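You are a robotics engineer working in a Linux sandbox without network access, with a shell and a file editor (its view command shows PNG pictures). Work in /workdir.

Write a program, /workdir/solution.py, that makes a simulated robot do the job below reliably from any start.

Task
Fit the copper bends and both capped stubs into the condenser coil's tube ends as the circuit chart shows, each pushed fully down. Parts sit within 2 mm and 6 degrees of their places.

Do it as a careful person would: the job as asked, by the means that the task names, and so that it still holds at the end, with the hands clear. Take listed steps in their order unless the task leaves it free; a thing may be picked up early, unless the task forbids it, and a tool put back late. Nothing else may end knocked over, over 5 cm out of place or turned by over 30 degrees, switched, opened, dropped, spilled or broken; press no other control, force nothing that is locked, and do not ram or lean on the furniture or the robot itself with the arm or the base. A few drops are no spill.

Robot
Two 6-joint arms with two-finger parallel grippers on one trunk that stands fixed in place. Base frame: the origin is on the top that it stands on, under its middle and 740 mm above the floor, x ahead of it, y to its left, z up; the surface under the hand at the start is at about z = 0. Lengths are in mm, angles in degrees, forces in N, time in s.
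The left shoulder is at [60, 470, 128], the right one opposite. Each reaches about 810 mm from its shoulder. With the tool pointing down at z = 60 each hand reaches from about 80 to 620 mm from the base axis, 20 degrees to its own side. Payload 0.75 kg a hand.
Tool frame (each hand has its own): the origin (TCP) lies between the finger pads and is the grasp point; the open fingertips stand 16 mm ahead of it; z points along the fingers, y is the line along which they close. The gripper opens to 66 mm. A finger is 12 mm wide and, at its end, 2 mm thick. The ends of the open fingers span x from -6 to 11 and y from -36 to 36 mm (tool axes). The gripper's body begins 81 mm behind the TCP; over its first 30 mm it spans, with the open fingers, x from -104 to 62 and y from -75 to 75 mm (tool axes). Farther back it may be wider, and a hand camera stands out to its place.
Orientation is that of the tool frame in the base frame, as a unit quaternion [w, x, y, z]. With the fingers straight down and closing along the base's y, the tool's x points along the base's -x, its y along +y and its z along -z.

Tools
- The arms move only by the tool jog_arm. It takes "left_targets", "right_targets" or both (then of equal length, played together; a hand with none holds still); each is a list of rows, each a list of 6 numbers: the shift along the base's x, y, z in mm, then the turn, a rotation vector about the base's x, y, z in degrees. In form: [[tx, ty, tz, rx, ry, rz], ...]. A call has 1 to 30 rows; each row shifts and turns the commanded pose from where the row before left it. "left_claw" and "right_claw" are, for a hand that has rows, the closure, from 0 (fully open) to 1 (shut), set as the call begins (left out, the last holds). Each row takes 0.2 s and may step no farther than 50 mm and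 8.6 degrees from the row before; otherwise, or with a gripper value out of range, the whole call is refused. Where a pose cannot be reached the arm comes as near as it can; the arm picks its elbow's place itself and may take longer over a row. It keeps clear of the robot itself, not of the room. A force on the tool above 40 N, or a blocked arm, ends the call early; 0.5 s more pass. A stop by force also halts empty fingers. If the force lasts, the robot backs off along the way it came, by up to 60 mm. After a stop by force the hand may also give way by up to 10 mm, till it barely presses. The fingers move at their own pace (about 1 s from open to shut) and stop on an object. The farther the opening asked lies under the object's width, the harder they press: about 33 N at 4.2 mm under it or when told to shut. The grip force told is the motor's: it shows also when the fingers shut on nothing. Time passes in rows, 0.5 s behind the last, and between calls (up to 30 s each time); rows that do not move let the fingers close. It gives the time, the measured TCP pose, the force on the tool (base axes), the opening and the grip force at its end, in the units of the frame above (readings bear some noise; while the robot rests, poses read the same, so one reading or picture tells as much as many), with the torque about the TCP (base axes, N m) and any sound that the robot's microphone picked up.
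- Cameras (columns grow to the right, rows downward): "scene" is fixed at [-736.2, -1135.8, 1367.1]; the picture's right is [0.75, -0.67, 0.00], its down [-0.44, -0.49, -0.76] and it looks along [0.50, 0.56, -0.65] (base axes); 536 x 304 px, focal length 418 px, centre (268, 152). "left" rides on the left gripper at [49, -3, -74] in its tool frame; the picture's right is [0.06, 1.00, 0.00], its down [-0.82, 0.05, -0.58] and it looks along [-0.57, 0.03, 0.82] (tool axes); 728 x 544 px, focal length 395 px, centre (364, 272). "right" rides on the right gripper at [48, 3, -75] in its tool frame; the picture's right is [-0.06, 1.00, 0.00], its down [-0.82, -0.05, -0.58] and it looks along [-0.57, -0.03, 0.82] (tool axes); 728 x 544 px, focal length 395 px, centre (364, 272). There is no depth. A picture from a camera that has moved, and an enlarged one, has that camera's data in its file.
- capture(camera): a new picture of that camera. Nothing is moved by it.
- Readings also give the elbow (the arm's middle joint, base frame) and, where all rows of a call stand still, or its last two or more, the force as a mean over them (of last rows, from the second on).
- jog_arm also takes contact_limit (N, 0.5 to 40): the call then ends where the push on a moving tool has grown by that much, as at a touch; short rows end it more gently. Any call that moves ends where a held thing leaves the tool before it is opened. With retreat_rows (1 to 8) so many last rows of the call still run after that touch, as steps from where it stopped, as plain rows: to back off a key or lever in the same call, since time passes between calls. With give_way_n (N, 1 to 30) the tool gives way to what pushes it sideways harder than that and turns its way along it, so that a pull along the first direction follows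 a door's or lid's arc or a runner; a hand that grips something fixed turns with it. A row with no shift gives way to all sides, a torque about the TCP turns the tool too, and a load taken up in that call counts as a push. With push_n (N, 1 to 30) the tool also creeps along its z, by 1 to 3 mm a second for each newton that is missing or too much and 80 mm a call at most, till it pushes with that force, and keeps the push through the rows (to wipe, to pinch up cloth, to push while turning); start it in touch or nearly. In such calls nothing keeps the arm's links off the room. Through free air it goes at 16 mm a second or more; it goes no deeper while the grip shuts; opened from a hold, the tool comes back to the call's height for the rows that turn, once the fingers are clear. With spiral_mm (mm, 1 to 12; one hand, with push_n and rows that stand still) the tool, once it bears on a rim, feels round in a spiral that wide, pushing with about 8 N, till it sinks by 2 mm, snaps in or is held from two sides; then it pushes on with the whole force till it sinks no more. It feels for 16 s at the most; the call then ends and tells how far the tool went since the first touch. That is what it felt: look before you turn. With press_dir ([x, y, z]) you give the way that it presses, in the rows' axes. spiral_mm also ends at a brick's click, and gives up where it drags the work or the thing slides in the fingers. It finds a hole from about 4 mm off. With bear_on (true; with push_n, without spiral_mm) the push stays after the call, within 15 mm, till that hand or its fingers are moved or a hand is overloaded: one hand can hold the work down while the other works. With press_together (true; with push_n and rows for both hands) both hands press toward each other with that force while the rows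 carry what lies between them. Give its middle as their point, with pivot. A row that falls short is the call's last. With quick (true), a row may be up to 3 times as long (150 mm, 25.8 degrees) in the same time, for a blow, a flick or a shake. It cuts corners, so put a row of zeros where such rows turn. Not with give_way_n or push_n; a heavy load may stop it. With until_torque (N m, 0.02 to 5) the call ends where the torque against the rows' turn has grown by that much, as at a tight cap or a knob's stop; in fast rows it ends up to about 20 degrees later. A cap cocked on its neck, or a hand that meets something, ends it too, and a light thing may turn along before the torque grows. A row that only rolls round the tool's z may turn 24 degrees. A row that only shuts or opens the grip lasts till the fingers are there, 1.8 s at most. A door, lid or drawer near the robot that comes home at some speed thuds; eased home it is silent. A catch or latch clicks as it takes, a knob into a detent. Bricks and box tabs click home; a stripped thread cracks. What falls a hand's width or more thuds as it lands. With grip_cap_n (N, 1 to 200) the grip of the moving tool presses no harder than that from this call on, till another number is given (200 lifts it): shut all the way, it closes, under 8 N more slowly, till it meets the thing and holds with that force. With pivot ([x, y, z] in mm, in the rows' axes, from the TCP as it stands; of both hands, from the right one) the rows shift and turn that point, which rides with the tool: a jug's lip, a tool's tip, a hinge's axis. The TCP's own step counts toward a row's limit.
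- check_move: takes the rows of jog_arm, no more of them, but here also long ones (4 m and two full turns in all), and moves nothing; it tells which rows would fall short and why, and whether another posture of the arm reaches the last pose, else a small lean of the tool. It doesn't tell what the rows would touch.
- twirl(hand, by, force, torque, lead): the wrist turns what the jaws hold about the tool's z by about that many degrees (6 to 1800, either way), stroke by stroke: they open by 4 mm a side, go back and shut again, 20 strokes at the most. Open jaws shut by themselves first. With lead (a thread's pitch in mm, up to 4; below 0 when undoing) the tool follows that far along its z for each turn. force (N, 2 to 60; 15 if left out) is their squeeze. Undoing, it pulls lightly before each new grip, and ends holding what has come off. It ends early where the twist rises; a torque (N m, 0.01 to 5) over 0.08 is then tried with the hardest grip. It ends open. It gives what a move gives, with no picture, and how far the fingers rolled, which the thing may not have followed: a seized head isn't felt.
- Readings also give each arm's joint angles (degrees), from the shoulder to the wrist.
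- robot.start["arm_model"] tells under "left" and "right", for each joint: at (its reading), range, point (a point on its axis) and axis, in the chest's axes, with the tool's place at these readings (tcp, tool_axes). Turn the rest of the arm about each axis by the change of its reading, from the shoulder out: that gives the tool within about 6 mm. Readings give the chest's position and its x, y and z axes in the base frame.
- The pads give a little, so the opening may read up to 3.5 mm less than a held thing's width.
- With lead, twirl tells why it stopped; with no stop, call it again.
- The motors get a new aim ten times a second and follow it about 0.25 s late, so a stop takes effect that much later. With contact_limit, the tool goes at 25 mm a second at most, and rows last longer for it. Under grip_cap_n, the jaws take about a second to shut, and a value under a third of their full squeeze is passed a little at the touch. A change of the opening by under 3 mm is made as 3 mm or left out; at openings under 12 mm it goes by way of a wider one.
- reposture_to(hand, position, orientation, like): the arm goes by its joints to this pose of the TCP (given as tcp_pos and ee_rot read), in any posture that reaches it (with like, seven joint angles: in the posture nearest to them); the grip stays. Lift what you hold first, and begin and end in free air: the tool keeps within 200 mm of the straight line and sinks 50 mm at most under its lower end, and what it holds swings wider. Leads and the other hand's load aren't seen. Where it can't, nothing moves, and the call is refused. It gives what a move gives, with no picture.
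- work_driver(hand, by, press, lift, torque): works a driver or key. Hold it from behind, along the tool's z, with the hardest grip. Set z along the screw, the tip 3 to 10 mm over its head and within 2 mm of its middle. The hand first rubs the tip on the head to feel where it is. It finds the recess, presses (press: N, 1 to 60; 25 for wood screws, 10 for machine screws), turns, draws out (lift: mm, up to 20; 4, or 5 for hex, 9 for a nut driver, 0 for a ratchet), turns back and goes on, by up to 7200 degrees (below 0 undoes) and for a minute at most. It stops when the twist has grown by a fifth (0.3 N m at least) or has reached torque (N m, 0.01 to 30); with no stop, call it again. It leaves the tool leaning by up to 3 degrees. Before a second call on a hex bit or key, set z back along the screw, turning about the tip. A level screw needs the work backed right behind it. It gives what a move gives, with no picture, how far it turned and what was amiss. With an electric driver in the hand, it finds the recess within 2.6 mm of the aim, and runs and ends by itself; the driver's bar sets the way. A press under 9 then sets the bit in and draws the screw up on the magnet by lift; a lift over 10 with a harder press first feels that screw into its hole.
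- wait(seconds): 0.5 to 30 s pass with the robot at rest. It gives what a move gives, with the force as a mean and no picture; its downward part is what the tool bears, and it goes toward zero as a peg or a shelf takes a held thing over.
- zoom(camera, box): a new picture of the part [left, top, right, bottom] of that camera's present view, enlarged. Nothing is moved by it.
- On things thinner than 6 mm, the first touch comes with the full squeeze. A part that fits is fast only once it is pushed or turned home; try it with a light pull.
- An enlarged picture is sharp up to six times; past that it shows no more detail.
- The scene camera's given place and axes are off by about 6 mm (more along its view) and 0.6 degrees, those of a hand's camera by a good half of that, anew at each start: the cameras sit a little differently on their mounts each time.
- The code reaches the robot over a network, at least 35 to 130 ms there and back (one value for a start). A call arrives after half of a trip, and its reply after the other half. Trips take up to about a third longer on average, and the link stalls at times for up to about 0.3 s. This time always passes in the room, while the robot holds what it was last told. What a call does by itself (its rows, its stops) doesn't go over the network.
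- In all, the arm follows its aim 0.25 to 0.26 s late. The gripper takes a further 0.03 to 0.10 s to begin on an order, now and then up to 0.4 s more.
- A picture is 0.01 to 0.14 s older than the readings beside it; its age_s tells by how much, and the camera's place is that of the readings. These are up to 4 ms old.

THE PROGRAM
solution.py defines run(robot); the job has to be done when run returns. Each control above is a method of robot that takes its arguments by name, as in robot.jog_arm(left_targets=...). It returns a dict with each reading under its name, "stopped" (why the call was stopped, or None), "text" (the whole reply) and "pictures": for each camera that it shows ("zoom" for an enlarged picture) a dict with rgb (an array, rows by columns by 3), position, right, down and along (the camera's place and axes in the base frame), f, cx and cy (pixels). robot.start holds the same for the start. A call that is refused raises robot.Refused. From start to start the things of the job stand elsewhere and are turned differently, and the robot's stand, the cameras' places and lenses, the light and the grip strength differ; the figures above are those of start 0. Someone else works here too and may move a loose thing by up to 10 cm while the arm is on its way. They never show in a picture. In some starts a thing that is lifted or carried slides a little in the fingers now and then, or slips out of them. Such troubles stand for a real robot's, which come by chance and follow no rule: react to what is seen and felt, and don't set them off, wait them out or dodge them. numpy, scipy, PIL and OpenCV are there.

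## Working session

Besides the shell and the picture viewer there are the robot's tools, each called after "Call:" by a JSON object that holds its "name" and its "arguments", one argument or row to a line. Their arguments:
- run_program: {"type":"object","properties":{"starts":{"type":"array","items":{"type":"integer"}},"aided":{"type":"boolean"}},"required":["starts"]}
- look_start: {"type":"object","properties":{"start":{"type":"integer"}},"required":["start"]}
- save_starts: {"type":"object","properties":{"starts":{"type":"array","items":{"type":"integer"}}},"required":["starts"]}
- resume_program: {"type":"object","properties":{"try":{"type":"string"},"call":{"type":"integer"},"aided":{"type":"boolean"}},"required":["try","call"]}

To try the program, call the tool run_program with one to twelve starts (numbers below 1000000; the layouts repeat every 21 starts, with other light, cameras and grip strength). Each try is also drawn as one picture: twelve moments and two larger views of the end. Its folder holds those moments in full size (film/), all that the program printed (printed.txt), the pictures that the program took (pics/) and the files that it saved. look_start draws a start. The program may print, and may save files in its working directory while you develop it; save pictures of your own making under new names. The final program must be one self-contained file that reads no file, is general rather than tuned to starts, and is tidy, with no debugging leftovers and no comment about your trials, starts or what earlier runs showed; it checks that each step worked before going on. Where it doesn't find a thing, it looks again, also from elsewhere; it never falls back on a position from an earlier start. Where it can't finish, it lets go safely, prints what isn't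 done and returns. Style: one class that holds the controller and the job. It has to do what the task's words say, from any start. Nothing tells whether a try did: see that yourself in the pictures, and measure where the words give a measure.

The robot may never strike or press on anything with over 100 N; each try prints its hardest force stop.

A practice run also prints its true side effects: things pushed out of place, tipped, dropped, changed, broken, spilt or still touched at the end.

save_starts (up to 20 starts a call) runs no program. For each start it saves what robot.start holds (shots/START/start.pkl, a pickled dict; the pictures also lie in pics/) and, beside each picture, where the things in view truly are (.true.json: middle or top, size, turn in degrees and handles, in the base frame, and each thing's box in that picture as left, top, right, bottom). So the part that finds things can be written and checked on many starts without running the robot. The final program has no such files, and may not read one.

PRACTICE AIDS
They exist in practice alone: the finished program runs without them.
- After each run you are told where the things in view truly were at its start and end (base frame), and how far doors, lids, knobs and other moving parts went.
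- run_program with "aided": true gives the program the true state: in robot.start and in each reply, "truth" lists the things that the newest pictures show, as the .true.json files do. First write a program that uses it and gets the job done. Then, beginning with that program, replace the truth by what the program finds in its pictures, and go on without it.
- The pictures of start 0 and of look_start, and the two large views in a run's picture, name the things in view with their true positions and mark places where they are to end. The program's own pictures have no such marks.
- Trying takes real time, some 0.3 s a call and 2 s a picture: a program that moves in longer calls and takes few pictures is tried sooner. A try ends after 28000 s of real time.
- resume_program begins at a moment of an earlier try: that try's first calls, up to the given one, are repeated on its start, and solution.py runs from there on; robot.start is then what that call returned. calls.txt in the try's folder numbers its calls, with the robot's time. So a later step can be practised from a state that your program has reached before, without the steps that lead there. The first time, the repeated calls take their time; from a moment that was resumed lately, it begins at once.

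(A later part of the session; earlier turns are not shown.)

```bash
cd /workdir && cat src/00_head.py src/10_geometry.py src/20_vision.py src/25_parts.py
```

```text
"""Fits the return bends, the crossover and the two stubs into a condenser coil."""
import heapq
import itertools
from functools import lru_cache
from types import SimpleNamespace as Record

import cv2
import numpy as np
from scipy.spatial.distance import cdist
from scipy.spatial.transform import Rotation

HANDS = ("left", "right")
SIDE = {"left": 1, "right": -1}
UP = np.array([0.0, 0.0, 1.0])

PITCH = 38.0
ROW = PITCH * np.sqrt(3) / 2
ENDS = np.array([[(row - 0.5) * ROW, PITCH * (4.75 - i - 0.5 * row), 0] for row in (0, 1) for i in range(10)])
END_RIM, END_BODY, END_FOOT, END_HEIGHT = 8.76, 7.38, 6.91, 17.8
COIL_TOP = 137.0
TUBE, CHAMFER, SEAT = 6.35, 1.0, 12.0
RING, RING_WIRE, RING_HEIGHT = 6.85, 0.45, 12.4
STUB_HEIGHT, CAP, CAP_START = 64.0, 7.8, 29.5

FINGERTIP, FINGER_MIDDLE = 16.0, 2.8
TIP = np.array([FINGER_MIDDLE, 0, FINGERTIP])
COPPER, BLUE = 0.085, -0.17
EDGE_REDUNDANCY, SURE = 4.0, 0.66

JOINT_PLAY = np.array([0.08, 0.5, 0.35, 0.2, 0.12, 0.2])
ARM_SPREAD = np.r_[2, 1.2, 1.2, 3.5, 2.5, 3, [0.7] * 3, [0.3] * 3, [0.4] * 6, 2]
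COIL_SPREAD = np.array([40, 80, 4])

HOVER, TRAVEL_ROOM, FULLY_DOWN = 40.0, 22.0, 1.8
COIL_VIEWS = [(-25, 150, 290, 0, 0), (-20, 90, 215, 0, 0), (0, 40, 200, 70, 0), (20, 80, 210, -170, -10),
              (-40, 170, 230, -50, 10), (-40, 110, 300, 0, 8), (10, 170, 240, 40, 0), (-10, 20, 230, 0, 0)]
CHART_FRAME = [(-39, 206), (39, 206), (-39, -206), (39, -206)]
INKS = {"paper": (1, 1, 1), "orange": (1.15, 0.78, 0.45), "brown": (0.8, 0.43, 0.3), "red": (1.03, 0.32, 0.25),
        "blue": (0.3, 0.66, 1.05)}


# ---------------------------------------------------------------- poses and kinematics

def without(things, thing):
    return [other for other in things if other is not thing]


def unit(v):
    return v / (np.linalg.norm(v, axis=-1, keepdims=True) + 1e-12)


def rot(vector):
    """Rotation matrix of a rotation vector in degrees."""
    return Rotation.from_rotvec(np.radians(np.array(vector, float))).as_matrix()


def rotvec(R):
    return np.degrees(Rotation.from_matrix(R).as_rotvec())


def pose(p=(0, 0, 0), R=np.eye(3)):
    T = np.eye(4)
    T[:3, :3], T[:3, 3] = R, p
    return T


def turn(x=0, y=0, z=0):
    """A pose that rolls about x, then pitches about y, then yaws about z."""
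    return pose(R=rot([0, 0, z]) @ rot([0, y, 0]) @ rot([x, 0, 0]))


def inv(T):
    return pose(-T[:3, :3].T @ T[:3, 3], T[:3, :3].T)


def apply(T, points):
    return np.asarray(points, float) @ T[:3, :3].T + T[:3, 3]


def nudge(T, twist, centre=None):
    """T shifted by twist[:3] and turned by twist[3:] about centre (its own origin by default)."""
    centre = T[:3, 3] if centre is None else centre
    R = rot(twist[3:])
    return pose(centre + R @ (T[:3, 3] - centre) + twist[:3], R @ T[:3, :3])


def gap(A, B):
    """The twist that takes pose B to pose A."""
    return np.r_[A[:3, 3] - B[:3, 3], rotvec(A[:3, :3] @ B[:3, :3].T)]


def shifted(T, shift):
    return pose(T[:3, 3] + shift, T[:3, :3])


def angle_between(a, b):
    return np.degrees(np.arccos(np.clip(unit(a) @ unit(b), -1, 1)))


DOWN = turn(y=180)


def arm_of(model, chest):
    """Shoulder, link lengths and joint limits of an arm in the angles that forward() uses."""
    point = np.array(model["point"]) + chest
    upper, fore = point[3] - point[1], point[5] - point[3]
    crook = np.degrees(np.arctan2(upper[:2] @ unit(fore[:2]), upper[2])) - model["at"][1]
    limits = np.array([model["range"][i] for i in (0, 1, 3, 4, 5, 6)])
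    limits += np.array([0, crook, -crook, 0, 0, 0])[:, None]
    return Record(shoulder=point[1], upper=np.linalg.norm(upper), fore=np.linalg.norm(fore),
                  hand=np.linalg.norm(model["tcp"] + chest - point[5]), limits=limits)


def forward(arm, q):
    """Tool pose, and a point and the axis of each joint, for heading, shoulder, elbow, roll, pitch, roll."""
    a = np.radians(q)
    c, s = np.cos(a), np.sin(a)
    out, side = np.array([c[0], s[0], 0]), np.array([-s[0], c[0], 0])
    elbow = arm.shoulder + arm.upper * (s[1] * out + c[1] * UP)
    fore = np.sin(a[1] + a[2]) * out + np.cos(a[1] + a[2]) * UP
    below = np.cos(a[1] + a[2]) * out - np.sin(a[1] + a[2]) * UP
    wrist = elbow + arm.fore * fore
    hinge, below = c[3] * side - s[3] * below, c[3] * below + s[3] * side
    z, x = c[4] * fore + s[4] * below, c[4] * below - s[4] * fore
    R = np.array([c[5] * x + s[5] * hinge, c[5] * hinge - s[5] * x, z]).T
    points = np.array([arm.shoulder, arm.shoulder, elbow, wrist, wrist, wrist])
    return pose(wrist + arm.hand * z, R), points, np.array([UP, side, side, fore, hinge, z])


def inverse(arm, T):
    """Joint angles for a tool pose, elbow up. Out of reach, the elbow comes out straight."""
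    y, z = T[:3, 1], T[:3, 2]
    d = T[:3, 3] - arm.hand * z - arm.shoulder
    heading, span = np.arctan2(d[1], d[0]), np.linalg.norm(d)
    lift = np.arccos(np.clip((arm.upper ** 2 + span ** 2 - arm.fore ** 2) / (2 * arm.upper * span), -1, 1))
    shoulder = np.arccos(d[2] / span) - lift
    out = np.array([np.cos(heading), np.sin(heading), 0])
    side = np.array([-out[1], out[0], 0])
    fore = unit(d - arm.upper * (np.sin(shoulder) * out + np.cos(shoulder) * UP))
    below = (fore @ UP) * out - (fore @ out) * UP
    roll = np.arctan2(z @ side, z @ below)
    hinge = np.cos(roll) * side - np.sin(roll) * below
    return np.degrees([heading, shoulder, np.arctan2(fore @ out, fore[2]) - shoulder, roll,
                       np.arccos(np.clip(fore @ z, -1, 1)), np.arctan2(T[:3, 0] @ hinge, y @ hinge)])


# ---------------------------------------------------------------- pictures and outlines

def colours(rgb):
    """Per pixel: brightness, two colour differences, and how far the hue lies toward copper."""
    sharp = cv2.GaussianBlur(rgb.astype(np.float32), (0, 0), 0.6)
    soft = cv2.GaussianBlur(sharp, (0, 0), 0.5)
    warm = (soft[..., 0] - soft[..., 2]) / (soft.sum(2) + 40)
    grey = (soft.sum(2) > 250) & (abs(warm) < 0.07)
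    if grey.sum() > 500:
        warm -= np.median(warm[grey])
    return np.dstack([sharp.mean(2), 1.2 * (sharp[..., 0] - sharp[..., 2]),
                      1.2 * (sharp[..., 0] - sharp[..., 1]), warm])


def project(view, points, camera=None):
    camera = view.camera if camera is None else camera
    local = (points - camera[:3, 3]) @ camera[:3, :3]
    return local[..., :2] / np.maximum(local[..., 2:], 1) * view.f + view.centre


def depth(view, points):
    return (points - view.camera[:3, 3]) @ view.camera[:3, 2]


def in_picture(view, points, border=4):
    pixels = project(view, points)
    return (depth(view, points) > 20) & (pixels >= border).all(-1) & (pixels < view.size - border).all(-1)


def on_level(view, pixels, z, camera=None):
    """Where the rays through these pixels meet the height z."""
    camera = view.camera if camera is None else camera
    flat = (np.asarray(pixels, float) - view.centre) / view.f
    rays = np.concatenate([flat, np.ones_like(flat[..., :1])], -1) @ camera[:3, :3].T
    return camera[:3, 3] + rays * (z - camera[2, 3]) / np.minimum(rays[..., 2:], -1e-3)


def sample(image, pixels):
    """Nearest pixel values, the border repeated."""
    return image[np.clip(np.rint(pixels[..., 1]), 0, image.shape[0] - 1).astype(int),
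                 np.clip(np.rint(pixels[..., 0]), 0, image.shape[1] - 1).astype(int)]


def copper_mask(view):
    mask = (view.colours[..., 3] > COPPER).astype(np.uint8)
    return cv2.morphologyEx(mask, cv2.MORPH_CLOSE, np.ones((3, 3), np.uint8))


def blob_centres(mask, least=100):
    hulls = [cv2.convexHull(c) for c in cv2.findContours(mask, cv2.RETR_EXTERNAL, cv2.CHAIN_APPROX_NONE)[0]]
    moments = [m for m in map(cv2.moments, hulls) if m["m00"] > least]
    return np.array([[m["m10"] / m["m00"], m["m01"] / m["m00"]] for m in moments]).reshape(-1, 2)


def find_edges(view, pixels, normals, reach, blue, lenient):
    """Offset along each normal to the nearest outline of copper (or of blue plastic); nan where none is.

    lenient: any other sharp edge will do where there is no such outline."""
    steps = np.arange(-np.ceil(reach) - 5, np.ceil(reach) + 5.01, 0.5)
    at = (pixels[:, None] + steps[:, None] * normals[:, None]).astype(np.float32)
    profile = cv2.remap(view.colours, at[..., 0], at[..., 1], cv2.INTER_LINEAR, borderMode=cv2.BORDER_REPLICATE)
    hue = np.where(blue[:, None], COPPER + BLUE - profile[..., 3], profile[..., 3])
    k = np.arange(10, len(steps) - 10)
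    inside = np.maximum.reduce([hue[:, k - j] for j in (2, 4, 6, 8)])
    outside = np.maximum.reduce([hue[:, k + j] for j in (4, 6, 8)])
    slope = np.pad(np.linalg.norm(profile[:, 2:, :3] - profile[:, :-2, :3], axis=2), ((0, 0), (1, 1)))
    fitting = (inside > COPPER) & (outside < COPPER - 0.02) & (inside - outside > 0.05) & (slope[:, k] > 3)
    score = np.maximum(fitting * (1 - np.clip(hue[:, k + 3] * 5, 0, 0.8)), 0.2 * lenient * (slope[:, k] > 6))
    score *= (slope[:, k] >= slope[:, k - 1]) & (slope[:, k] > slope[:, k + 1])
    score *= np.minimum(slope[:, k], 25) * np.exp(-0.5 * (steps[k] / reach) ** 2)
    row, best = np.arange(len(pixels)), k[score.argmax(1)]
    before, peak, after = slope[row, best - 1], slope[row, best], slope[row, best + 1]
    offset = steps[best] + 0.25 * (before - after) / np.minimum(before - 2 * peak + after, -1e-6)
    return np.where(score.max(1) > 0, offset, np.nan)


def hidden(eye, points, balls):
    """Which points lie in line with one of the balls (rows of x, y, z, radius)."""
    if len(balls) == 0 or len(points) == 0:
        return np.zeros(len(points), bool)
    to_ball = balls[:, :3] - eye
    return ((to_ball ** 2).sum(1) - (unit(points - eye) @ to_ball.T) ** 2 < (balls[:, 3] + 0.7) ** 2).any(1)


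def by_fingers(view, points):
    """Which points are in line with a finger, as the hand's own camera sees them."""
    local = apply(view.eye @ inv(view.camera), points)
    ahead = unit(local - view.eye[:3, 3])[:, None] * np.arange(30, 130, 2.0)[:, None] + view.eye[:3, 3]
    back, out = FINGERTIP - ahead[..., 2], abs(ahead[..., 1]) - view.width / 2
    inside = ((back > -1) & (out > 0.11 * back - 0.5) & (out < 3.5 + 0.47 * back)
              & (abs(ahead[..., 0] - FINGER_MIDDLE) < 5.8 + 0.38 * back))
    return inside.any(1)


def beside_fingers(view):
    """Which pixels of a hand camera's picture aren't taken up by the fingers."""
    width, height = view.size
    flat = (np.stack(np.meshgrid(np.arange(4, width, 8), np.arange(4, height, 8)), -1) - view.centre) / view.f
    covered = by_fingers(view, apply(view.camera, np.dstack([flat, np.ones(flat.shape[:2])]).reshape(-1, 3)))
    return cv2.resize(covered.reshape(flat.shape[:2]).astype(np.float32), (width, height)) < 0.05


def circle(count):
    a = np.arange(count) * 2 * np.pi / count
    return np.c_[np.cos(a), np.sin(a), 0 * a]


def coil_outline(eye, ends):
    """Points, normals, tangents and weights of the outline of these tube ends, in the coil's frame."""
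    centres, ring = ENDS[ends][:, None], circle(28)
    facing = unit((eye - centres)[..., :2])

    def misses(points, below, radius):
        ray = points - eye
        cut = eye + ray * (-below - eye[2]) / ray[..., 2:]
        return np.linalg.norm((cut - centres)[..., :2], axis=-1) > radius + 0.25

    pieces = []
    rim = centres + END_RIM * ring
    seen = np.all([misses(rim, below, END_BODY) for below in (3, 6, 10, 14, END_HEIGHT)], 0)
    pieces.append((rim, ring, np.cross(ring, UP), 1.0, seen))
    foot = centres + END_FOOT * ring - END_HEIGHT * UP
    seen = misses(foot, 0, END_RIM) & misses(foot, 8, END_BODY) & ((facing * ring[:, :2]).sum(-1) > 0.5)
    pieces.append((foot, ring, np.cross(ring, UP), 0.3, seen))
    across = np.concatenate([-facing[..., 1:], facing[..., :1], 0 * facing[..., :1]], -1) * [[1], [-1]]
    for below in (5, 7, 9, 11):
        flank = centres + END_BODY * across - below * UP
        pieces.append((flank, across, UP, 1.0, misses(flank, 0, END_RIM)))
    columns = [[np.broadcast_to(v, p.shape)[seen] for v in (p, n, t)] + [np.full(seen.sum(), w)]
               for p, n, t, w, seen in pieces]
    points, normals, tangents, weights = (np.concatenate(c) for c in zip(*columns))
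    return points, normals, tangents, weights, np.zeros(len(points), bool)


def camera_shift(view, brightness):
    """How far a hand camera sits from its given place, told by the open fingers. The view is in the tool frame."""
    edges = [([-1.9, 33, 16], [7.6, 33, 16], [0, -1, 1]), ([-1.9, 33, 16], [-11.4, 35.8, -9], [-1, -1, 0]),
             ([7.6, 36.3, 16], [10.7, 42.3, 1], [1, 0, 0.4])]
    points, outward = [], []
    for first, last, normal in np.r_[edges, np.array(edges) * [1, -1, 1]]:
        along = unit(project(view, last) - project(view, first))
        across = np.array([-along[1], along[0]])
        points += list(np.linspace(first, last, 14)[2:-2])
        outward += [across * np.sign(across @ (project(view, first + normal) - project(view, first)))] * 10
    shift = np.zeros(3)
    for step, count, apart in ((1, 13, 3), (0.2, 6, 0.8)):
        steps = np.arange(-count, count + 1) * step
        shifts = shift + np.stack(np.meshgrid(steps, steps, steps), -1).reshape(-1, 3)
        pixels = project(view, np.array(points) - shifts[:, None])
        inner, outer = (cv2.remap(brightness, (pixels + side * np.array(outward)).astype(np.float32), None,
                                  cv2.INTER_LINEAR) for side in (-apart, apart))
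        shift = shifts[(np.clip(outer - inner, -20, 120 / apart) * (inner < 120)).mean(1).argmax()]
    return shift


def outline_length(view, points):
    """About how many mm of outline these points of it stand for, as the view shows them."""
    if len(points) == 0:
        return 0
    flat = project(view, points) * depth(view, points).mean() / view.f
    return 2 * (1 / np.clip(1 - cdist(flat, flat) / 2, 0, 1).sum(1)).sum()


def fit(view, outline, T, spread, centre, reaches, covers=(), lenient=True):
    """Moves pose T so that the outline lies on the edges in the view. Gives None where too few are found.

    spread: how far T may be off (mm, degrees about centre), or the inverse of its covariance.
    reaches: search distances of the passes, in mm. covers: balls that may hide the outline."""
    prior = np.diag(1 / np.array(spread, float) ** 2) if np.ndim(spread) == 1 else spread
    start, total, eye, R = T, np.zeros(6), view.camera[:3, 3], view.camera[:3, :3]
    for reach in reaches:
        features = outline(apply(inv(T), eye))
        world = apply(T, features[0])
        keep = in_picture(view, world) & (depth(view, world) < 520)
        keep &= ~by_fingers(view, world) & ~hidden(eye, world, covers)
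        if keep.sum() < 12:
            return None
        world, points, normals, tangents, weights, blue = (column[keep] for column in (world, *features))
        pixels, size = project(view, world), view.f / np.median(depth(view, world))
        along = unit(project(view, world + 0.1 * tangents @ T[:3, :3].T) - pixels)
        outward = np.c_[-along[:, 1], along[:, 0]]
        outward *= np.sign(((project(view, world + 0.1 * normals @ T[:3, :3].T) - pixels) * outward).sum(1))[:, None]
        window, grain = max(2.5, reach * size), max(0.5, 0.12 * size)
        offset = find_edges(view, pixels, outward, window, blue, lenient and reach < 1.5)
        found = ~np.isnan(offset)
        if found.sum() < 12:
            return None
        edges = pixels + np.nan_to_num(offset)[:, None] * outward
        for step in range(5):
            world = apply(T, points)
            local = (world - eye) @ R
            slide = np.c_[outward, -(outward * local[:, :2]).sum(1) / local[:, 2]] * view.f / local[:, 2:] @ R.T
            jacobian = np.c_[slide, np.radians(np.cross(world - centre - total[:3], slide))]
            error = ((edges - project(view, world)) * outward).sum(1)
            scale = max(grain, 0.5 * window * 0.7 ** step)
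            weight = found * weights / (scale ** 2 + error ** 2) / EDGE_REDUNDANCY
            information = jacobian.T @ (jacobian * weight[:, None])
            total += np.linalg.solve(information + prior, jacobian.T @ (weight * error) - prior @ total)
            T = nudge(start, total, centre)
    close, main = found & (abs(error) < 2.4 * grain), weights == 1
    return Record(pose=T, information=information, moved=total, length=outline_length(view, world[close]),
                  share=outline_length(view, world[close & main]) / max(1, outline_length(view, world[main])))


# ---------------------------------------------------------------- the parts

def u_tube(name, span, height):
    """A U-shaped tube. Its frame: the origin between the tips, x along the span, z toward the apex."""
    radius = span / 2
    leg = height - TUBE - radius
    a = np.linspace(0, np.pi, int(np.pi * radius / 1.5))
    z = np.arange(CHAMFER, leg - 0.5, 1.5)
    rising = np.c_[0 * z + radius, 0 * z, z]
    line = np.r_[rising, np.c_[radius * np.cos(a), 0 * a, leg + radius * np.sin(a)], rising[::-1] * [-1, 1, 1]]
    return Record(name=name, span=span, height=height, line=line, radii=np.full(len(line), TUBE),
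                  colour=np.full(len(line), "copper"), yaws=(0, 180))


def stub(colour):
    """A straight tube with a plastic cap. Its frame: the origin at the tip, z toward the cap."""
    z = np.r_[np.arange(CHAMFER, CAP_START - 1), np.linspace(CAP_START, STUB_HEIGHT - 2, 33)]
    return Record(name=colour + " stub", span=0, height=STUB_HEIGHT, line=np.c_[0 * z, 0 * z, z],
                  radii=np.where(z < CAP_START, TUBE, CAP), colour=np.where(z < CAP_START, "copper", colour),
                  yaws=range(0, 360, 30))


def first_hit(eye, points, line, axes, radii):
    """How far behind each point its ray from the eye meets a tube with this centre line; infinite where it doesn't."""
    rays, centres = unit(points - eye), line - eye
    slope = rays @ axes.T
    to_disc = (centres * axes).sum(1) / np.where(abs(slope) < 0.01, 0.01, slope)
    in_disc = np.linalg.norm(rays[:, None] * to_disc[..., None] - centres, axis=2) < radii
    along = rays @ centres.T
    half_chord = radii ** 2 - (centres ** 2).sum(1) + along ** 2
    in_ball = (half_chord > 0) & (abs(slope) < 0.25) & (np.arange(len(line)) % max(1, len(line) - 1) > 0)
    hits = np.minimum(np.where(in_disc, to_disc, np.inf), np.where(in_ball, along - np.sqrt(abs(half_chord)), np.inf))
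    return hits.min(1) - np.linalg.norm(points - eye, axis=1)


def part_outline(eye, part, sunk=0):
    """Points, normals, tangents and weights of a part's outline in its own frame, and which of them are blue."""
    line, axes, count = part.line, unit(np.gradient(part.line, axis=0)), len(part.line)
    to_eye = eye - line
    end_on = abs((unit(to_eye) * axes).sum(1))
    to_eye -= (to_eye * axes).sum(1, keepdims=True) * axes
    lean = np.minimum(part.radii[:, None] / np.linalg.norm(to_eye, axis=1, keepdims=True), 1)
    across = np.cross(axes, unit(to_eye)) * np.sqrt(1 - lean ** 2)
    normals = np.r_[unit(to_eye) * lean + across, unit(to_eye) * lean - across]
    index, tangents, ring = np.tile(np.arange(count), 2), np.r_[axes, axes], circle(24)
    turning = [k for k in range(1, count - 1) if end_on[k] > max(0.99, end_on[k - 1], end_on[k + 1])]
    cap_rim = list(np.flatnonzero(np.diff(part.radii)) + 1)
    for k in [0, count - 1] + cap_rim + turning:
        around = ring @ [np.cross([0, 1, 0], axes[k]), [0, 1, 0], axes[k]]
        normals, tangents = np.r_[normals, around], np.r_[tangents, np.cross(around, axes[k])]
        index = np.r_[index, [k] * len(ring)]
    points, blue = line[index] + part.radii[index, None] * normals, part.colour[index] == "blue"
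    rings = np.unique([[side * part.span / 2, 0, RING_HEIGHT] for side in (1, -1)], axis=0)
    tube = line, axes, part.radii - 0.15
    behind = np.minimum(first_hit(eye, points, *tube),
                        first_hit(eye, points, rings, 0 * rings + UP, RING + RING_WIRE - 0.15))
    keep = (behind > np.where(np.isin(index, cap_rim), 1.5, 200)) & (points[:, 2] > sunk)
    wire = (rings[:, None] + RING * ring).reshape(-1, 3)
    around = np.tile(np.cross(ring, UP), (len(rings), 1))
    aside = unit(np.cross(around, wire - eye))
    wire, around, aside = np.r_[wire, wire], np.r_[around, around], np.r_[aside, -aside]
    hit = first_hit(eye, wire + 2 * RING_WIRE * aside, *tube)
    shown = (abs(hit - 5) < 8.5) & (first_hit(eye, wire, *tube) > 0) & ((wire + aside)[:, 2] > sunk)
    return (np.r_[points[keep], (wire + RING_WIRE * aside)[shown]], np.r_[normals[keep], -aside[shown]],
            np.r_[tangents[keep], around[shown]], np.r_[np.ones(keep.sum()), np.full(shown.sum(), 0.7)],
            np.r_[blue[keep], np.zeros(shown.sum(), bool)])


def lying(yaw):
    return turn(x=90, z=yaw)


def underside(part, T):
    """The height of a part's lowest point."""
    slope = np.minimum(abs(unit(np.gradient(part.line, axis=0)) @ T[2, :3]), 1)
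    return (apply(T, part.line)[:, 2] - part.radii * np.sqrt(1 - slope ** 2) - CHAMFER * slope).min()


def resting_poses(part):
    """The ways a part can rest on a level top, with its middle over the origin."""
    if part.span:
        turns = [turn(z=yaw) for yaw in range(0, 180, 10)] + [turn(y=15, z=yaw) for yaw in range(0, 360, 15)]
    else:
        turns = [turn()]
    poses = [T @ pose(-part.height / 2 * UP) for T in turns + [lying(yaw) for yaw in range(0, 360, 12)]]
    return [shifted(T, -underside(part, T) * UP) for T in poses]


def middle_of(part, T):
    return apply(T, part.height / 2 * UP)


def match_shape(view, evidence, part, spot, poses):
    """Scores each resting pose near the spot. Gives (score, pose) pairs, the best first.

    evidence: a picture for each colour, 1 where that shows, -1 where it doesn't, and 0 where it can't be told."""
    eye, scale, size, shades = view.camera[:3, 3], 1.25, int(part.span * 0.4) + 32, [part.colour[-1], "copper"]
    z = unit(spot + 20 * UP - eye)
    x = unit(np.cross(view.camera[:3, 1], z))
    facing = Record(camera=pose(eye, np.array([x, np.cross(z, x), z]).T), centre=np.array([size, size]),
                    f=np.linalg.norm(spot + 20 * UP - eye) / scale)
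    grid = np.stack(np.meshgrid(*[np.arange(-size - 20, size + 21.0)] * 2, facing.f), -1)[:, :, 0]
    pixels = project(view, apply(facing.camera, grid)).astype(np.float32)
    crops = [cv2.remap(evidence[shade], pixels, None, cv2.INTER_LINEAR) for shade in shades]

    def stroke(points, width):
        line = np.rint(16 * (project(facing, points) - project(facing, centre) + size)).astype(np.int32)
        return cv2.polylines(np.zeros((2 * size + 1,) * 2, np.float32), [line], False, 1, int(width / scale), shift=4)

    results = []
    for T in poses:
        T = shifted(T, spot)
        centre, main = middle_of(part, T), apply(T, part.line[part.colour == shades[0]][3:-3])
        body = stroke(main, 1.8 * part.radii[-1])
        near = cv2.dilate(body, np.ones((3, 3), np.uint8))
        halo = stroke(main, 3.6 * part.radii[-1]) - near
        rest = 0 * body if part.span else stroke(apply(T, part.line[16:-36]), 1.5 * TUBE) * (1 - near)
        area = body.sum() + rest.sum()
        scores = cv2.matchTemplate(crops[0], 0.6 * body / area - 0.4 * halo / halo.sum(), cv2.TM_CCORR)
        if not part.span:
            scores += cv2.matchTemplate(crops[1], 0.6 * rest / area, cv2.TM_CCORR) - 0.08 * (T[2, 2] < 0.5)
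        _, score, _, at = cv2.minMaxLoc(scores)
        results.append((score, shifted(T, on_level(facing, np.array(at) - 20 + size, centre[2]) - centre)))
    return sorted(results, key=lambda result: -result[0])
```

```bash
cd /workdir && cat src/27_chart.py src/30_room.py src/45_bearings.py src/50_find.py
```

```text
# ---------------------------------------------------------------- the circuit chart

def inks_at(view, to_picture, points):
    """The name of the ink at each of these points of the chart's diagram."""
    def colour(at):
        return sample(view.rgb, cv2.perspectiveTransform(np.array([at])[..., :2], to_picture)[0])

    tones = colour(points) / np.median(colour(box_points((-32, -190, 0), (32, 190, 0), 8)), 0)
    return np.array(list(INKS))[cdist(tones, list(INKS.values())).argmin(1)]


def read_circuit(view):
    """The parts and their tube ends as a picture of the chart shows them. None unless each end has one part."""
    lines = cv2.morphologyEx(view.colours[..., 0], cv2.MORPH_BLACKHAT, np.ones((7, 7))) > 9
    for contour in cv2.findContours(lines.astype(np.uint8), cv2.RETR_LIST, cv2.CHAIN_APPROX_NONE)[0]:
        corners = cv2.approxPolyDP(contour, 8, True)[:, 0]
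        if len(corners) != 4 or cv2.contourArea(corners) < 8000:
            continue
        spots = on_level(view, corners, COIL_TOP)
        order = [k for pair in np.argsort(-spots[:, 1]).reshape(2, 2) for k in pair[np.argsort(spots[pair, 0])]]
        to_picture = cv2.getPerspectiveTransform(np.float32(CHART_FRAME), np.float32(corners[order]))
        stubs = {"blue": BLUE_STUB, "red": RED_STUB}
        circuit = [(stubs[ink], (end,)) for end, ink in enumerate(inks_at(view, to_picture, ENDS)) if ink in stubs]
        for (part, ink), ends in itertools.product(((BEND, "orange"), (CROSSOVER, "brown")),
                                                   itertools.combinations(np.argsort(-ENDS[:, 1]).tolist(), 2)):
            first, last = ENDS[list(ends)]
            if abs(np.linalg.norm(last - first) - part.span) < 1:
                inks = inks_at(view, to_picture, np.linspace(first + 7 * unit(last - first),
                                                             last - 7 * unit(last - first), 9))
                if inks[0] == inks[-1] == ink and "paper" not in inks:
                    circuit.append((part, ends))
        if sorted(end for _, ends in circuit for end in ends) == list(range(len(ENDS))):
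            return sorted(circuit, key=lambda link: (not link[0].span, link[0].span))
    return None


# ---------------------------------------------------------------- keeping clear

def box_points(low, high, step):
    """Points all over the faces of a box."""
    axes = [np.linspace(a, b, int(np.ceil((b - a) / step)) + 1) for a, b in zip(low, high)]
    grid = np.stack(np.meshgrid(*axes), -1).reshape(-1, 3)
    return grid[((grid == low) | (grid == high)).any(1)]


def with_radius(points, radius):
    return np.c_[points, np.broadcast_to(radius, len(points))]


@lru_cache(None)
def gripper_balls(width):
    """The gripper at this opening as balls (x, y, z, radius) in the tool frame, the more padded the farther back."""
    finger = []
    for back in (0, 3, 7, 12, 18, 25, 33, 42, 52, 62, 76):
        flare = 0.38 * back if back < 70 else 14
        finger += [[x, width / 2 + y, FINGERTIP - back] for y in (0.11 * back, min(2.5 + 0.47 * back, 28))
                   for x in np.linspace(-2 - flare, 7.6 + flare, 3 + int(flare / 5))]
    rail = box_points((-18, -77, -104), (20, 77, -73), 16)
    housing = [[x, y, z, 10] for y in (-12, 12)
               for x, z in ((-101, -103), (-107, -120), (-82, -113), (-62, -124), (-100, -142), (-45, -138))]
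    balls = np.r_[with_radius(np.r_[finger, np.array(finger) * [1, -1, 1], rail], 0), housing,
                  [[51, 0, -87, 14], [32, 0, -92, 8], [0, 0, -130, 38], [0, 0, -165, 40], [0, 0, -200, 36]]]
    balls[:, 3] += 0.03 * np.hypot(balls[:, 0] - FINGER_MIDDLE, balls[:, 2] - FINGERTIP)
    return balls


def moved(T, balls):
    return np.c_[apply(T, balls[:, :3]), balls[:, 3]]


def lowest(balls):
    return (balls[:, 2] - balls[:, 3]).min()


def part_balls(part, T):
    return moved(T, with_radius(part.line, part.radii)[::2])


def box_distance(points, T, half):
    outside = abs((points - T[:3, 3]) @ T[:3, :3]) - half
    return np.linalg.norm(np.maximum(outside, 0), axis=1) + np.minimum(outside.max(1), 0)


def rod_distance(points, first, last, radius):
    along = np.subtract(last, first)
    share = np.clip((points - first) @ along / (along @ along), 0, 1)
    return np.linalg.norm(points - first - share[:, None] * along, axis=1) - radius


def fixtures(coil):
    """The boxes, rods and balls that stand fast: the coil with its clamps, trays, charts and wall, and the robot."""
    foot = coil @ pose(-COIL_TOP * UP)
    boxes = [(pose([0, 0, 76]), (36, 218, 43.5)), (pose([0, 0, 68.5]), (25.3, 190, 68.5)),
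             (pose([-140, 0, 3]), (12, 40, 4)), (pose([400, 0, 400]), (50, 900, 400))]
    rods, cups = [((0, 0, 0), (0, 0, 1), 56), ((0, 0, 0), (0, 0, 70), 38), ((0, 0, 70), (-165, 0, 520), 25),
                  ((-165, 0, 520), (-60, 0, 640), 60)], [[-115.5, -225, 11], [-115.5, -291, 11]]
    for side in (1, -1):
        boxes += [(pose([0, side * 235, 18]), (44, 28, 18)), (pose([0, side * 235, 40]), (18, 22, 8)),
                  (pose([-140, side * 170, 5]), (44, 135, 5)),
                  (pose([200, side * 457, 133]) @ turn(z=side * 107), (210, 97, 133))]
        cups += [[x, side * y, 11] for x in (-115.5, -164) for y in (51, 89, 135, 173)] + [[-164, side * 260, 11]]
    boxes = [(foot @ T, np.array(half)) for T, half in boxes]
    for side in (1, -1):
        boxes += [(pose([60, side * 470, 4]) @ turn(z=yaw), np.array([100, 42, 6])) for yaw in (0, 45, 90, 135)]
        boxes += [(pose([-85, side * 470, 28]), np.array([75, 55, 30]))]
        rods += [((60, side * 470, 0), (60, side * 470, 50), 74), ((60, side * 470, 50), (60, side * 470, 130), 55)]
    return Record(boxes=boxes, rods=rods, balls=with_radius(apply(foot, cups), 10.5))


def distance_to(room, points, balls=(), floor=True):
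    """Distance from each point to the table, the fixtures and these further balls."""
    middle = (points.max(0) + points.min(0))[None] / 2
    reach = np.linalg.norm(points - middle, axis=1).max() + 75
    distances = [points[:, 2]] * floor + [rod_distance(points, *rod) for rod in room.rods]
    distances += [box_distance(points, *box) for box in room.boxes if box_distance(middle, *box)[0] < reach]
    balls = np.r_[room.balls, np.reshape(balls, (-1, 4))]
    balls = balls[np.linalg.norm(balls[:, :3] - middle, axis=1) < reach]
    if len(balls):
        distances.append((cdist(points, balls[:, :3]) - balls[:, 3]).min(1))
    return np.min(distances, 0)


# ---------------------------------------------------------------- ways to hold the parts

def grasps_for(part):
    """Tool poses in the part's frame, the best first. With a straight one, the part can be pushed home."""
    grasps = []

    def add(place, bite, width, opening, cost, straight=False):
        for flip in (0, 180):
            tool = place @ turn(z=flip) @ DOWN @ pose([-FINGER_MIDDLE, 0, bite - FINGERTIP])
            fingers = apply(tool, gripper_balls(opening)[gripper_balls(opening)[:, 2] > -40, :3])
            swept = np.concatenate([fingers - back * tool[:3, 2] for back in (0, 4, 8, 14)])
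            blind = straight * np.clip((tool[2, 0] + 0.2) * 4, 0, 1.5)
            tight = max(0, 3 - (cdist(swept, part.line) - part.radii).min())
            if tight > 2.5:
                return
            clears_table = lowest(moved(tool, gripper_balls(opening))) > 0
            grasps.append(Record(tool=tool, width=width, opening=opening, cost=cost + blind + tight, straight=straight,
                                 raises=clears_table and abs(tool[2, 1]) < 0.1 and -0.72 < tool[2, 2] < -0.5
                                 and cost == (2.5 if part.span == PITCH else 4)))

    if not part.span:
        for yaw in range(0, 180, 30):
            for pitch in (0, 12, -12, 25, -25):
                add(pose((part.height - 9) * UP) @ turn(y=pitch, z=yaw), 13, 2 * CAP, 30, abs(pitch) // 20, True)
            for pitch in (53, -53, 90, -90):
                add(pose((part.height - 18) * UP) @ turn(y=pitch, z=yaw), 5, 2 * CAP, 28, 4, abs(pitch) < 60)
        return sorted(grasps, key=lambda grasp: grasp.cost)
    radius = part.span / 2

    def on_arc(angle):
        return pose((part.height - TUBE - radius) * UP) @ turn(y=angle) @ pose(radius * UP)

    for angle, roll in itertools.product((0, 14, -14, 27, -27), (0, 10, -10, 22, -22)):
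        add(on_arc(angle) @ turn(x=roll), 11, 2 * TUBE, 26, abs(angle) // 20 * 0.6 + abs(roll) / 7, abs(roll) < 15)
    for lean in [0] + [side * lean for side in (1, -1) for lean in (12, 20, 28, 36, 45, 53, 70, 90, 110, 128)]:
        across, bite = turn(x=lean) @ turn(z=90), 7 if abs(lean) < 40 else 4
        if part.span < 45:
            add(pose((8 + bite) * UP) @ across, bite, part.span + 2 * TUBE, 63, 2.5)
            add(pose((8 + bite) * UP) @ across, bite, part.span + 2 * TUBE, 57, 4)
        for side in (1, -1):
            add(pose([side * radius, 0, 13]) @ across, bite, 2 * TUBE, 22, 4)
    spots = [on_arc(angle) for angle in range(-80, 81, 20)]
    spots += [pose([side * radius, 0, 11]) @ turn(y=side * 90) for side in (1, -1)]
    rolls = [0] + [side * roll for side in (1, -1) for roll in (30, 55, 76, 90, 104)]
    for spot, roll, pitch in itertools.product(spots, rolls, (0, 14, -14, 24, -24, 34, -34, 45, -45)):
        add(spot @ turn(x=roll) @ turn(y=pitch), 4.5, 2 * TUBE, 23, 4 + abs(pitch) / 30 + 0.7 * (roll % 90 > 0))
    return sorted(grasps, key=lambda grasp: grasp.cost)


def gripping_pose(item, grasp):
    """The tool's pose for a grasp, lifted so that the fingertips just reach what the part rests on, and that lift."""
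    T = item.pose @ grasp.tool
    lift = max(0, underside(item.part, item.pose) - lowest(moved(T, gripper_balls(grasp.opening))) - 0.7)
    return shifted(T, lift * UP), lift


BEND, CROSSOVER = u_tube("short bend", PITCH, 43.0), u_tube("crossover", 2 * ROW, 66.0)
RED_STUB, BLUE_STUB = stub("red"), stub("blue")
PARTS = (RED_STUB, BLUE_STUB, CROSSOVER, BEND)
for kind in PARTS:
    kind.resting, kind.grasps = resting_poses(kind), grasps_for(kind)



    def get_bearings(self):
        """Finds the coil with each hand's camera from several sides, which also calibrates the arms."""
        for hand in HANDS:
            self.jog(hand, self.swing(hand, self.joints(hand), self.joints_for(hand, self.parked(hand))))
        for hand in HANDS:
            side, views, sighted = SIDE[hand], [self.look(hand)], 0
            for x, y, z, yaw, pitch in COIL_VIEWS:
                T = pose(self.coil[:3, 3] * [1, 1, 0] + [x, side * y, z]) @ turn(y=pitch, z=side * yaw) @ DOWN
                if sighted == 5 or (z < 280 and not sighted) or not self.travel(hand, T):
                    continue
                views.append(self.look(hand))
                self.sight_fingers(hand, views)
                views[-1].camera = self.camera_model(hand, views[-1].q)[0]
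                span = 18 if sighted else 45 if self.sightings else np.array([70, 130])
                sighted += self.sight_coil(views[-1], span)
            if sighted < 3:
                return False
        return True

    def read_chart(self):
        """Looks for the circuit chart on either side of the coil and lists the slots that it shows."""
        for hand, x, y in itertools.product(HANDS[::-1], (200, 165, 235), (457, 390, 520)):
            T = (pose(apply(self.coil, [x, SIDE[hand] * y, 0])) @ turn(y=-30, z=SIDE[hand] * 17) @ DOWN
                 @ pose([15, 0, -330]))
            circuit = self.posture(hand, T) is not None and self.travel(hand, T) and read_circuit(self.look(hand))
            if circuit:
                self.slots = [Record(part=part, ends=ends, filled=False, down=False) for part, ends in circuit]
                return True
        return False

    # ------------------------------------------------------------ finding the parts

    def unobstructed(self, eye, points):
        """Which points can be seen from the eye with no fixture in the way."""
        way = points[:, None] + unit(eye - points)[:, None] * np.arange(12, 220, 14)[:, None]
        return (distance_to(self.room, way.reshape(-1, 3)).reshape(len(points), -1) > 0).all(1)

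    def shows(self, view, points):
        """Which points are in plain view, and not behind something dark such as an arm."""
        pixels = project(view, points)
        return (in_picture(view, points) & sample(view.free, pixels) & (sample(view.colours[..., 0], pixels) > 48)
                & self.unobstructed(view.camera[:3, 3], points))

    def evidence(self, view):
        """For each colour of the parts, a picture that is 1 where it shows, -1 where not, and 0 where that is open."""
        _, red_blue, red_green, warm = view.colours.transpose(2, 0, 1)
        red, size = (warm > 0.2) & (red_blue < 1.25 * red_green), 2 * int(view.f / 220) + 1
        masks = {"copper": (warm > COPPER) & ~red, "red": red, "blue": warm < BLUE}
        images = {colour: view.free * (2 * cv2.morphologyEx(mask.astype(np.float32), cv2.MORPH_CLOSE,
                                                            np.ones((size, size), np.uint8)) - 1)
                  for colour, mask in masks.items()}
        fixed = [("copper", (-27, -192, -END_HEIGHT), (27, 192, 1)), ("blue", (-46, 205, -COIL_TOP), (46, 265, -100)),
                 ("blue", (-46, -265, -COIL_TOP), (46, -205, -100))]
        for colour, low, high in fixed:
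            points = apply(self.coil, box_points(low, high, 20))
            points = points[depth(view, points) > 15]
            if len(points) > 2:
                cv2.fillConvexPoly(images[colour], cv2.convexHull(project(view, points).astype(np.int32)), 0)
        for slot in self.slots:
            if slot.filled:
                self.blank(view, slot.part, self.place_of(slot), images)
        return images

    @staticmethod
    def blank(view, part, T, images):
        """Wipes a part out of the pictures of evidence."""
        line = apply(T, part.line)
        if depth(view, line).min() > 15:
            thickness = int(2.8 * part.radii.max() * view.f / depth(view, line).mean())
            for image in images.values():
                cv2.polylines(image, [project(view, line).astype(np.int32)], False, 0, max(1, thickness))

    def on_floor(self, spot):
        """The point under a spot on the table or tray."""
        local = apply(inv(self.coil), spot)
        return np.r_[spot[:2], 10.0 * (abs(local[0] + 140) < 50 and 30 < abs(local[1]) < 310)]

    def detect(self, view, part, images):
        """The loose parts of one kind that a view shows, with rough poses. They are wiped out of the evidence."""
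        found, marks = [], images[part.colour[-1]]
        count, labels = cv2.connectedComponents((marks > 0).astype(np.uint8))
        for label in np.flatnonzero(np.bincount(labels.ravel()) > 40)[1:]:
            for _ in range(3):
                rows, columns = np.nonzero((labels == label) & (marks > 0))
                if len(rows) < 40:
                    break
                spot = on_level(view, [columns.mean(), rows.mean()], part.height * (0.6 if part.span else 0.8))
                area = len(rows) * (depth(view, spot) / view.f) ** 2
                if not (-300 < spot[0] < 520 and abs(spot[1]) < 640 and depth(view, spot) < 560
                        and angle_between(view.camera[:3, 3] - spot, UP) < 52
                        and max(120, 25 * (part.span - 30)) < area < (4000 if part.span else 800)):
                    break
                score, T = match_shape(view, images, part, self.on_floor(spot), part.resting)[0]
                if score < 0.6 or distance_to(self.room, np.array([[*middle_of(part, T)[:2], 28]]))[0] < 3:
                    break
                found.append(Record(part=part, pose=T, quality=score * min(1, 250 / depth(view, spot)), failures=0,
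                                    staged=False))
                self.blank(view, part, T, images)
        return found

    def update_parts(self, view):
        """Brings the list of loose parts in line with a view."""
        images = self.evidence(view)
        coloured = np.max(list(images.values()), 0) >= 0
        for part in PARTS:
            found = self.detect(view, part, images)
            for item in [item for item in self.loose if item.part is part]:
                line = apply(item.pose, part.line[part.line[:, 2] > 13][::3])
                shown = self.shows(view, line) & (depth(view, line) < 480)
                matches = sample(coloured, project(view, line))[shown].mean() if shown.any() else 1
                near = [new for new in found
                        if np.linalg.norm((middle_of(part, new.pose) - middle_of(part, item.pose))[:2]) < 20]
                if near:
                    found = without(found, near[0])
                    if near[0].quality > item.quality or matches < 0.5:
                        item.pose, item.quality = near[0].pose, near[0].quality
                elif shown.mean() > 0.5 and matches < 0.25:
                    self.loose = without(self.loose, item)
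                elif part is not BEND:
                    self.blank(view, part, item.pose, images)
            self.loose += found

    def missing(self):
        """How many of the parts still to be fitted aren't on the list of loose ones."""
        return sum(max(0, sum(slot.part is part and not slot.filled for slot in self.slots)
                       - sum(item.part is part for item in self.loose)) for part in PARTS)

    def survey(self, looks=8):
        """Looks over the table, each time from where most of what is unseen shows, till all parts are found."""
        cells = np.stack(np.meshgrid(np.arange(-140, 440, 30), np.arange(-555, 560, 30), 25.0), -1).reshape(-1, 3)
        cells = cells[distance_to(self.room, cells) > 4]
        weights = 1 / (1 + (np.hypot((cells[:, 0] - 120) / 170, cells[:, 1] / 430)) ** 6)
        options, things = [], self.things()
        for hand, x, y, yaw in itertools.product(HANDS, (20, 130, 240, 340), (40, 160, 280, 400), range(0, 360, 60)):
            T = pose([x, y * SIDE[hand], 250] + self.dice.uniform(-20, 20, 3)) @ turn(y=15, z=yaw) @ DOWN
            q = self.posture(hand, T)
            if q is not None and self.clearance(hand, q, 66, things) > TRAVEL_ROOM:
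                view = Record(**self.lens[hand], camera=T @ self.eye(hand), eye=self.eye(hand), width=54)
                seen = in_picture(view, cells, 30) & (unit(view.camera[:3, 3] - cells)[:, 2] > 0.68)
                if seen.any():
                    seen[seen] = self.unobstructed(view.camera[:3, 3], cells[seen]) & ~by_fingers(view, cells[seen])
                options.append(Record(hand=hand, tool=T, seen=seen))
        for _ in range(looks):
            if not self.missing() or not options:
                return
            best = max(options, key=lambda option: weights[option.seen].sum() * (1 + 0.5 * (option.hand is self.out)))
            options = without(options, best)
            self.grip(best.hand, 66)
            if self.travel(best.hand, best.tool):
                self.update_parts(self.look(best.hand))
                weights[best.seen] *= 0.15

    def look_over(self, hand, points, face=UP):
        """Takes a hand to where its camera shows these points and this face well, and brings the list in line."""
        things, start, options = self.things(), self.joints(hand), []
        for height, lean, yaw in itertools.product((115, 165, 215), (0, 15, 30, -15), range(0, 360, 30)):
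            T = pose(points.mean(0)) @ turn(y=lean, z=yaw) @ DOWN @ pose([0.32 * height - 10, 0, -height])
            q = self.posture(hand, T)
            if q is not None:
                edge_on = max(0, 0.35 - abs(face @ unit((T @ self.eye(hand))[:3, 3] - points.mean(0))))
                options.append((np.linalg.norm((q - start) * [1, 1, 1, 1, 1, 0.4]) + height / 2 + abs(lean)
                                + 300 * edge_on + self.dice.uniform(0, 25), q, T))
        for _, q, T in sorted(options, key=lambda option: option[0]):
            if (self.clearance(hand, q, 66, things) > 15
                    and self.unobstructed((T @ self.eye(hand))[:3, 3], points).mean() > 0.9):
                self.grip(hand, 66)
                if not self.travel(hand, T):
                    return False
                self.update_parts(self.look(hand))
                return True
        return False

    def refine(self, view, part, T, spread, reaches=(3, 2, 1.2, 0.7), covers=()):
        """Fits a loose part's outline. A part that comes out near the table is drawn toward it along the line of sight."""
        result = fit(view, lambda eye: part_outline(eye, part), T, spread, middle_of(part, T), reaches, covers)
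        if result is not None and -6 < underside(part, result.pose) < 3.5:
            sight = unit(view.camera[:3, 3] - middle_of(part, result.pose))
            result.pose = shifted(result.pose, -0.6 * underside(part, result.pose) * sight / max(sight[2], 0.6))
        return result

    def inspect(self, item, hands):
        """Looks at a loose part from near by and finds its exact pose."""
        part = item.part
        for hand in hands:
            if self.look_over(hand, apply(item.pose, part.line[part.line[:, 2] > 10][::4]), item.pose[:3, 1]):
                break
        else:
            return False
        if not any(other is item for other in self.loose):
            return False
        view = self.look_at(hand, apply(item.pose, part.line))
        images = self.evidence(view)
        guesses = match_shape(view, images, part, self.on_floor(middle_of(part, item.pose)), part.resting)
        best, tried, covers = None, [], self.things(item)
        for score, T in guesses:
            if score < guesses[0][0] - 0.2 or len(tried) == 4:
                break
            if all(angle_between(T[:3, 2], other[:3, 2]) > 12 for other in tried):
                tried.append(T)
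                result = self.refine(view, part, T, [5, 5, 4, 8, 8, 8] if part.span else [5, 5, 0.7, 1, 1, 1],
                                     (5, 4, 3, 2, 1.2, 0.7), covers)
                if result and (best is None or result.length * result.share > best.length * best.share):
                    best = result
        if best is None or best.share < SURE or best.length < 40:
            item.quality *= 0.5
            if item.quality < 0.15:
                self.loose = without(self.loose, item)
            return False
        item.pose, item.quality = best.pose, 1 + best.share
        return True
```

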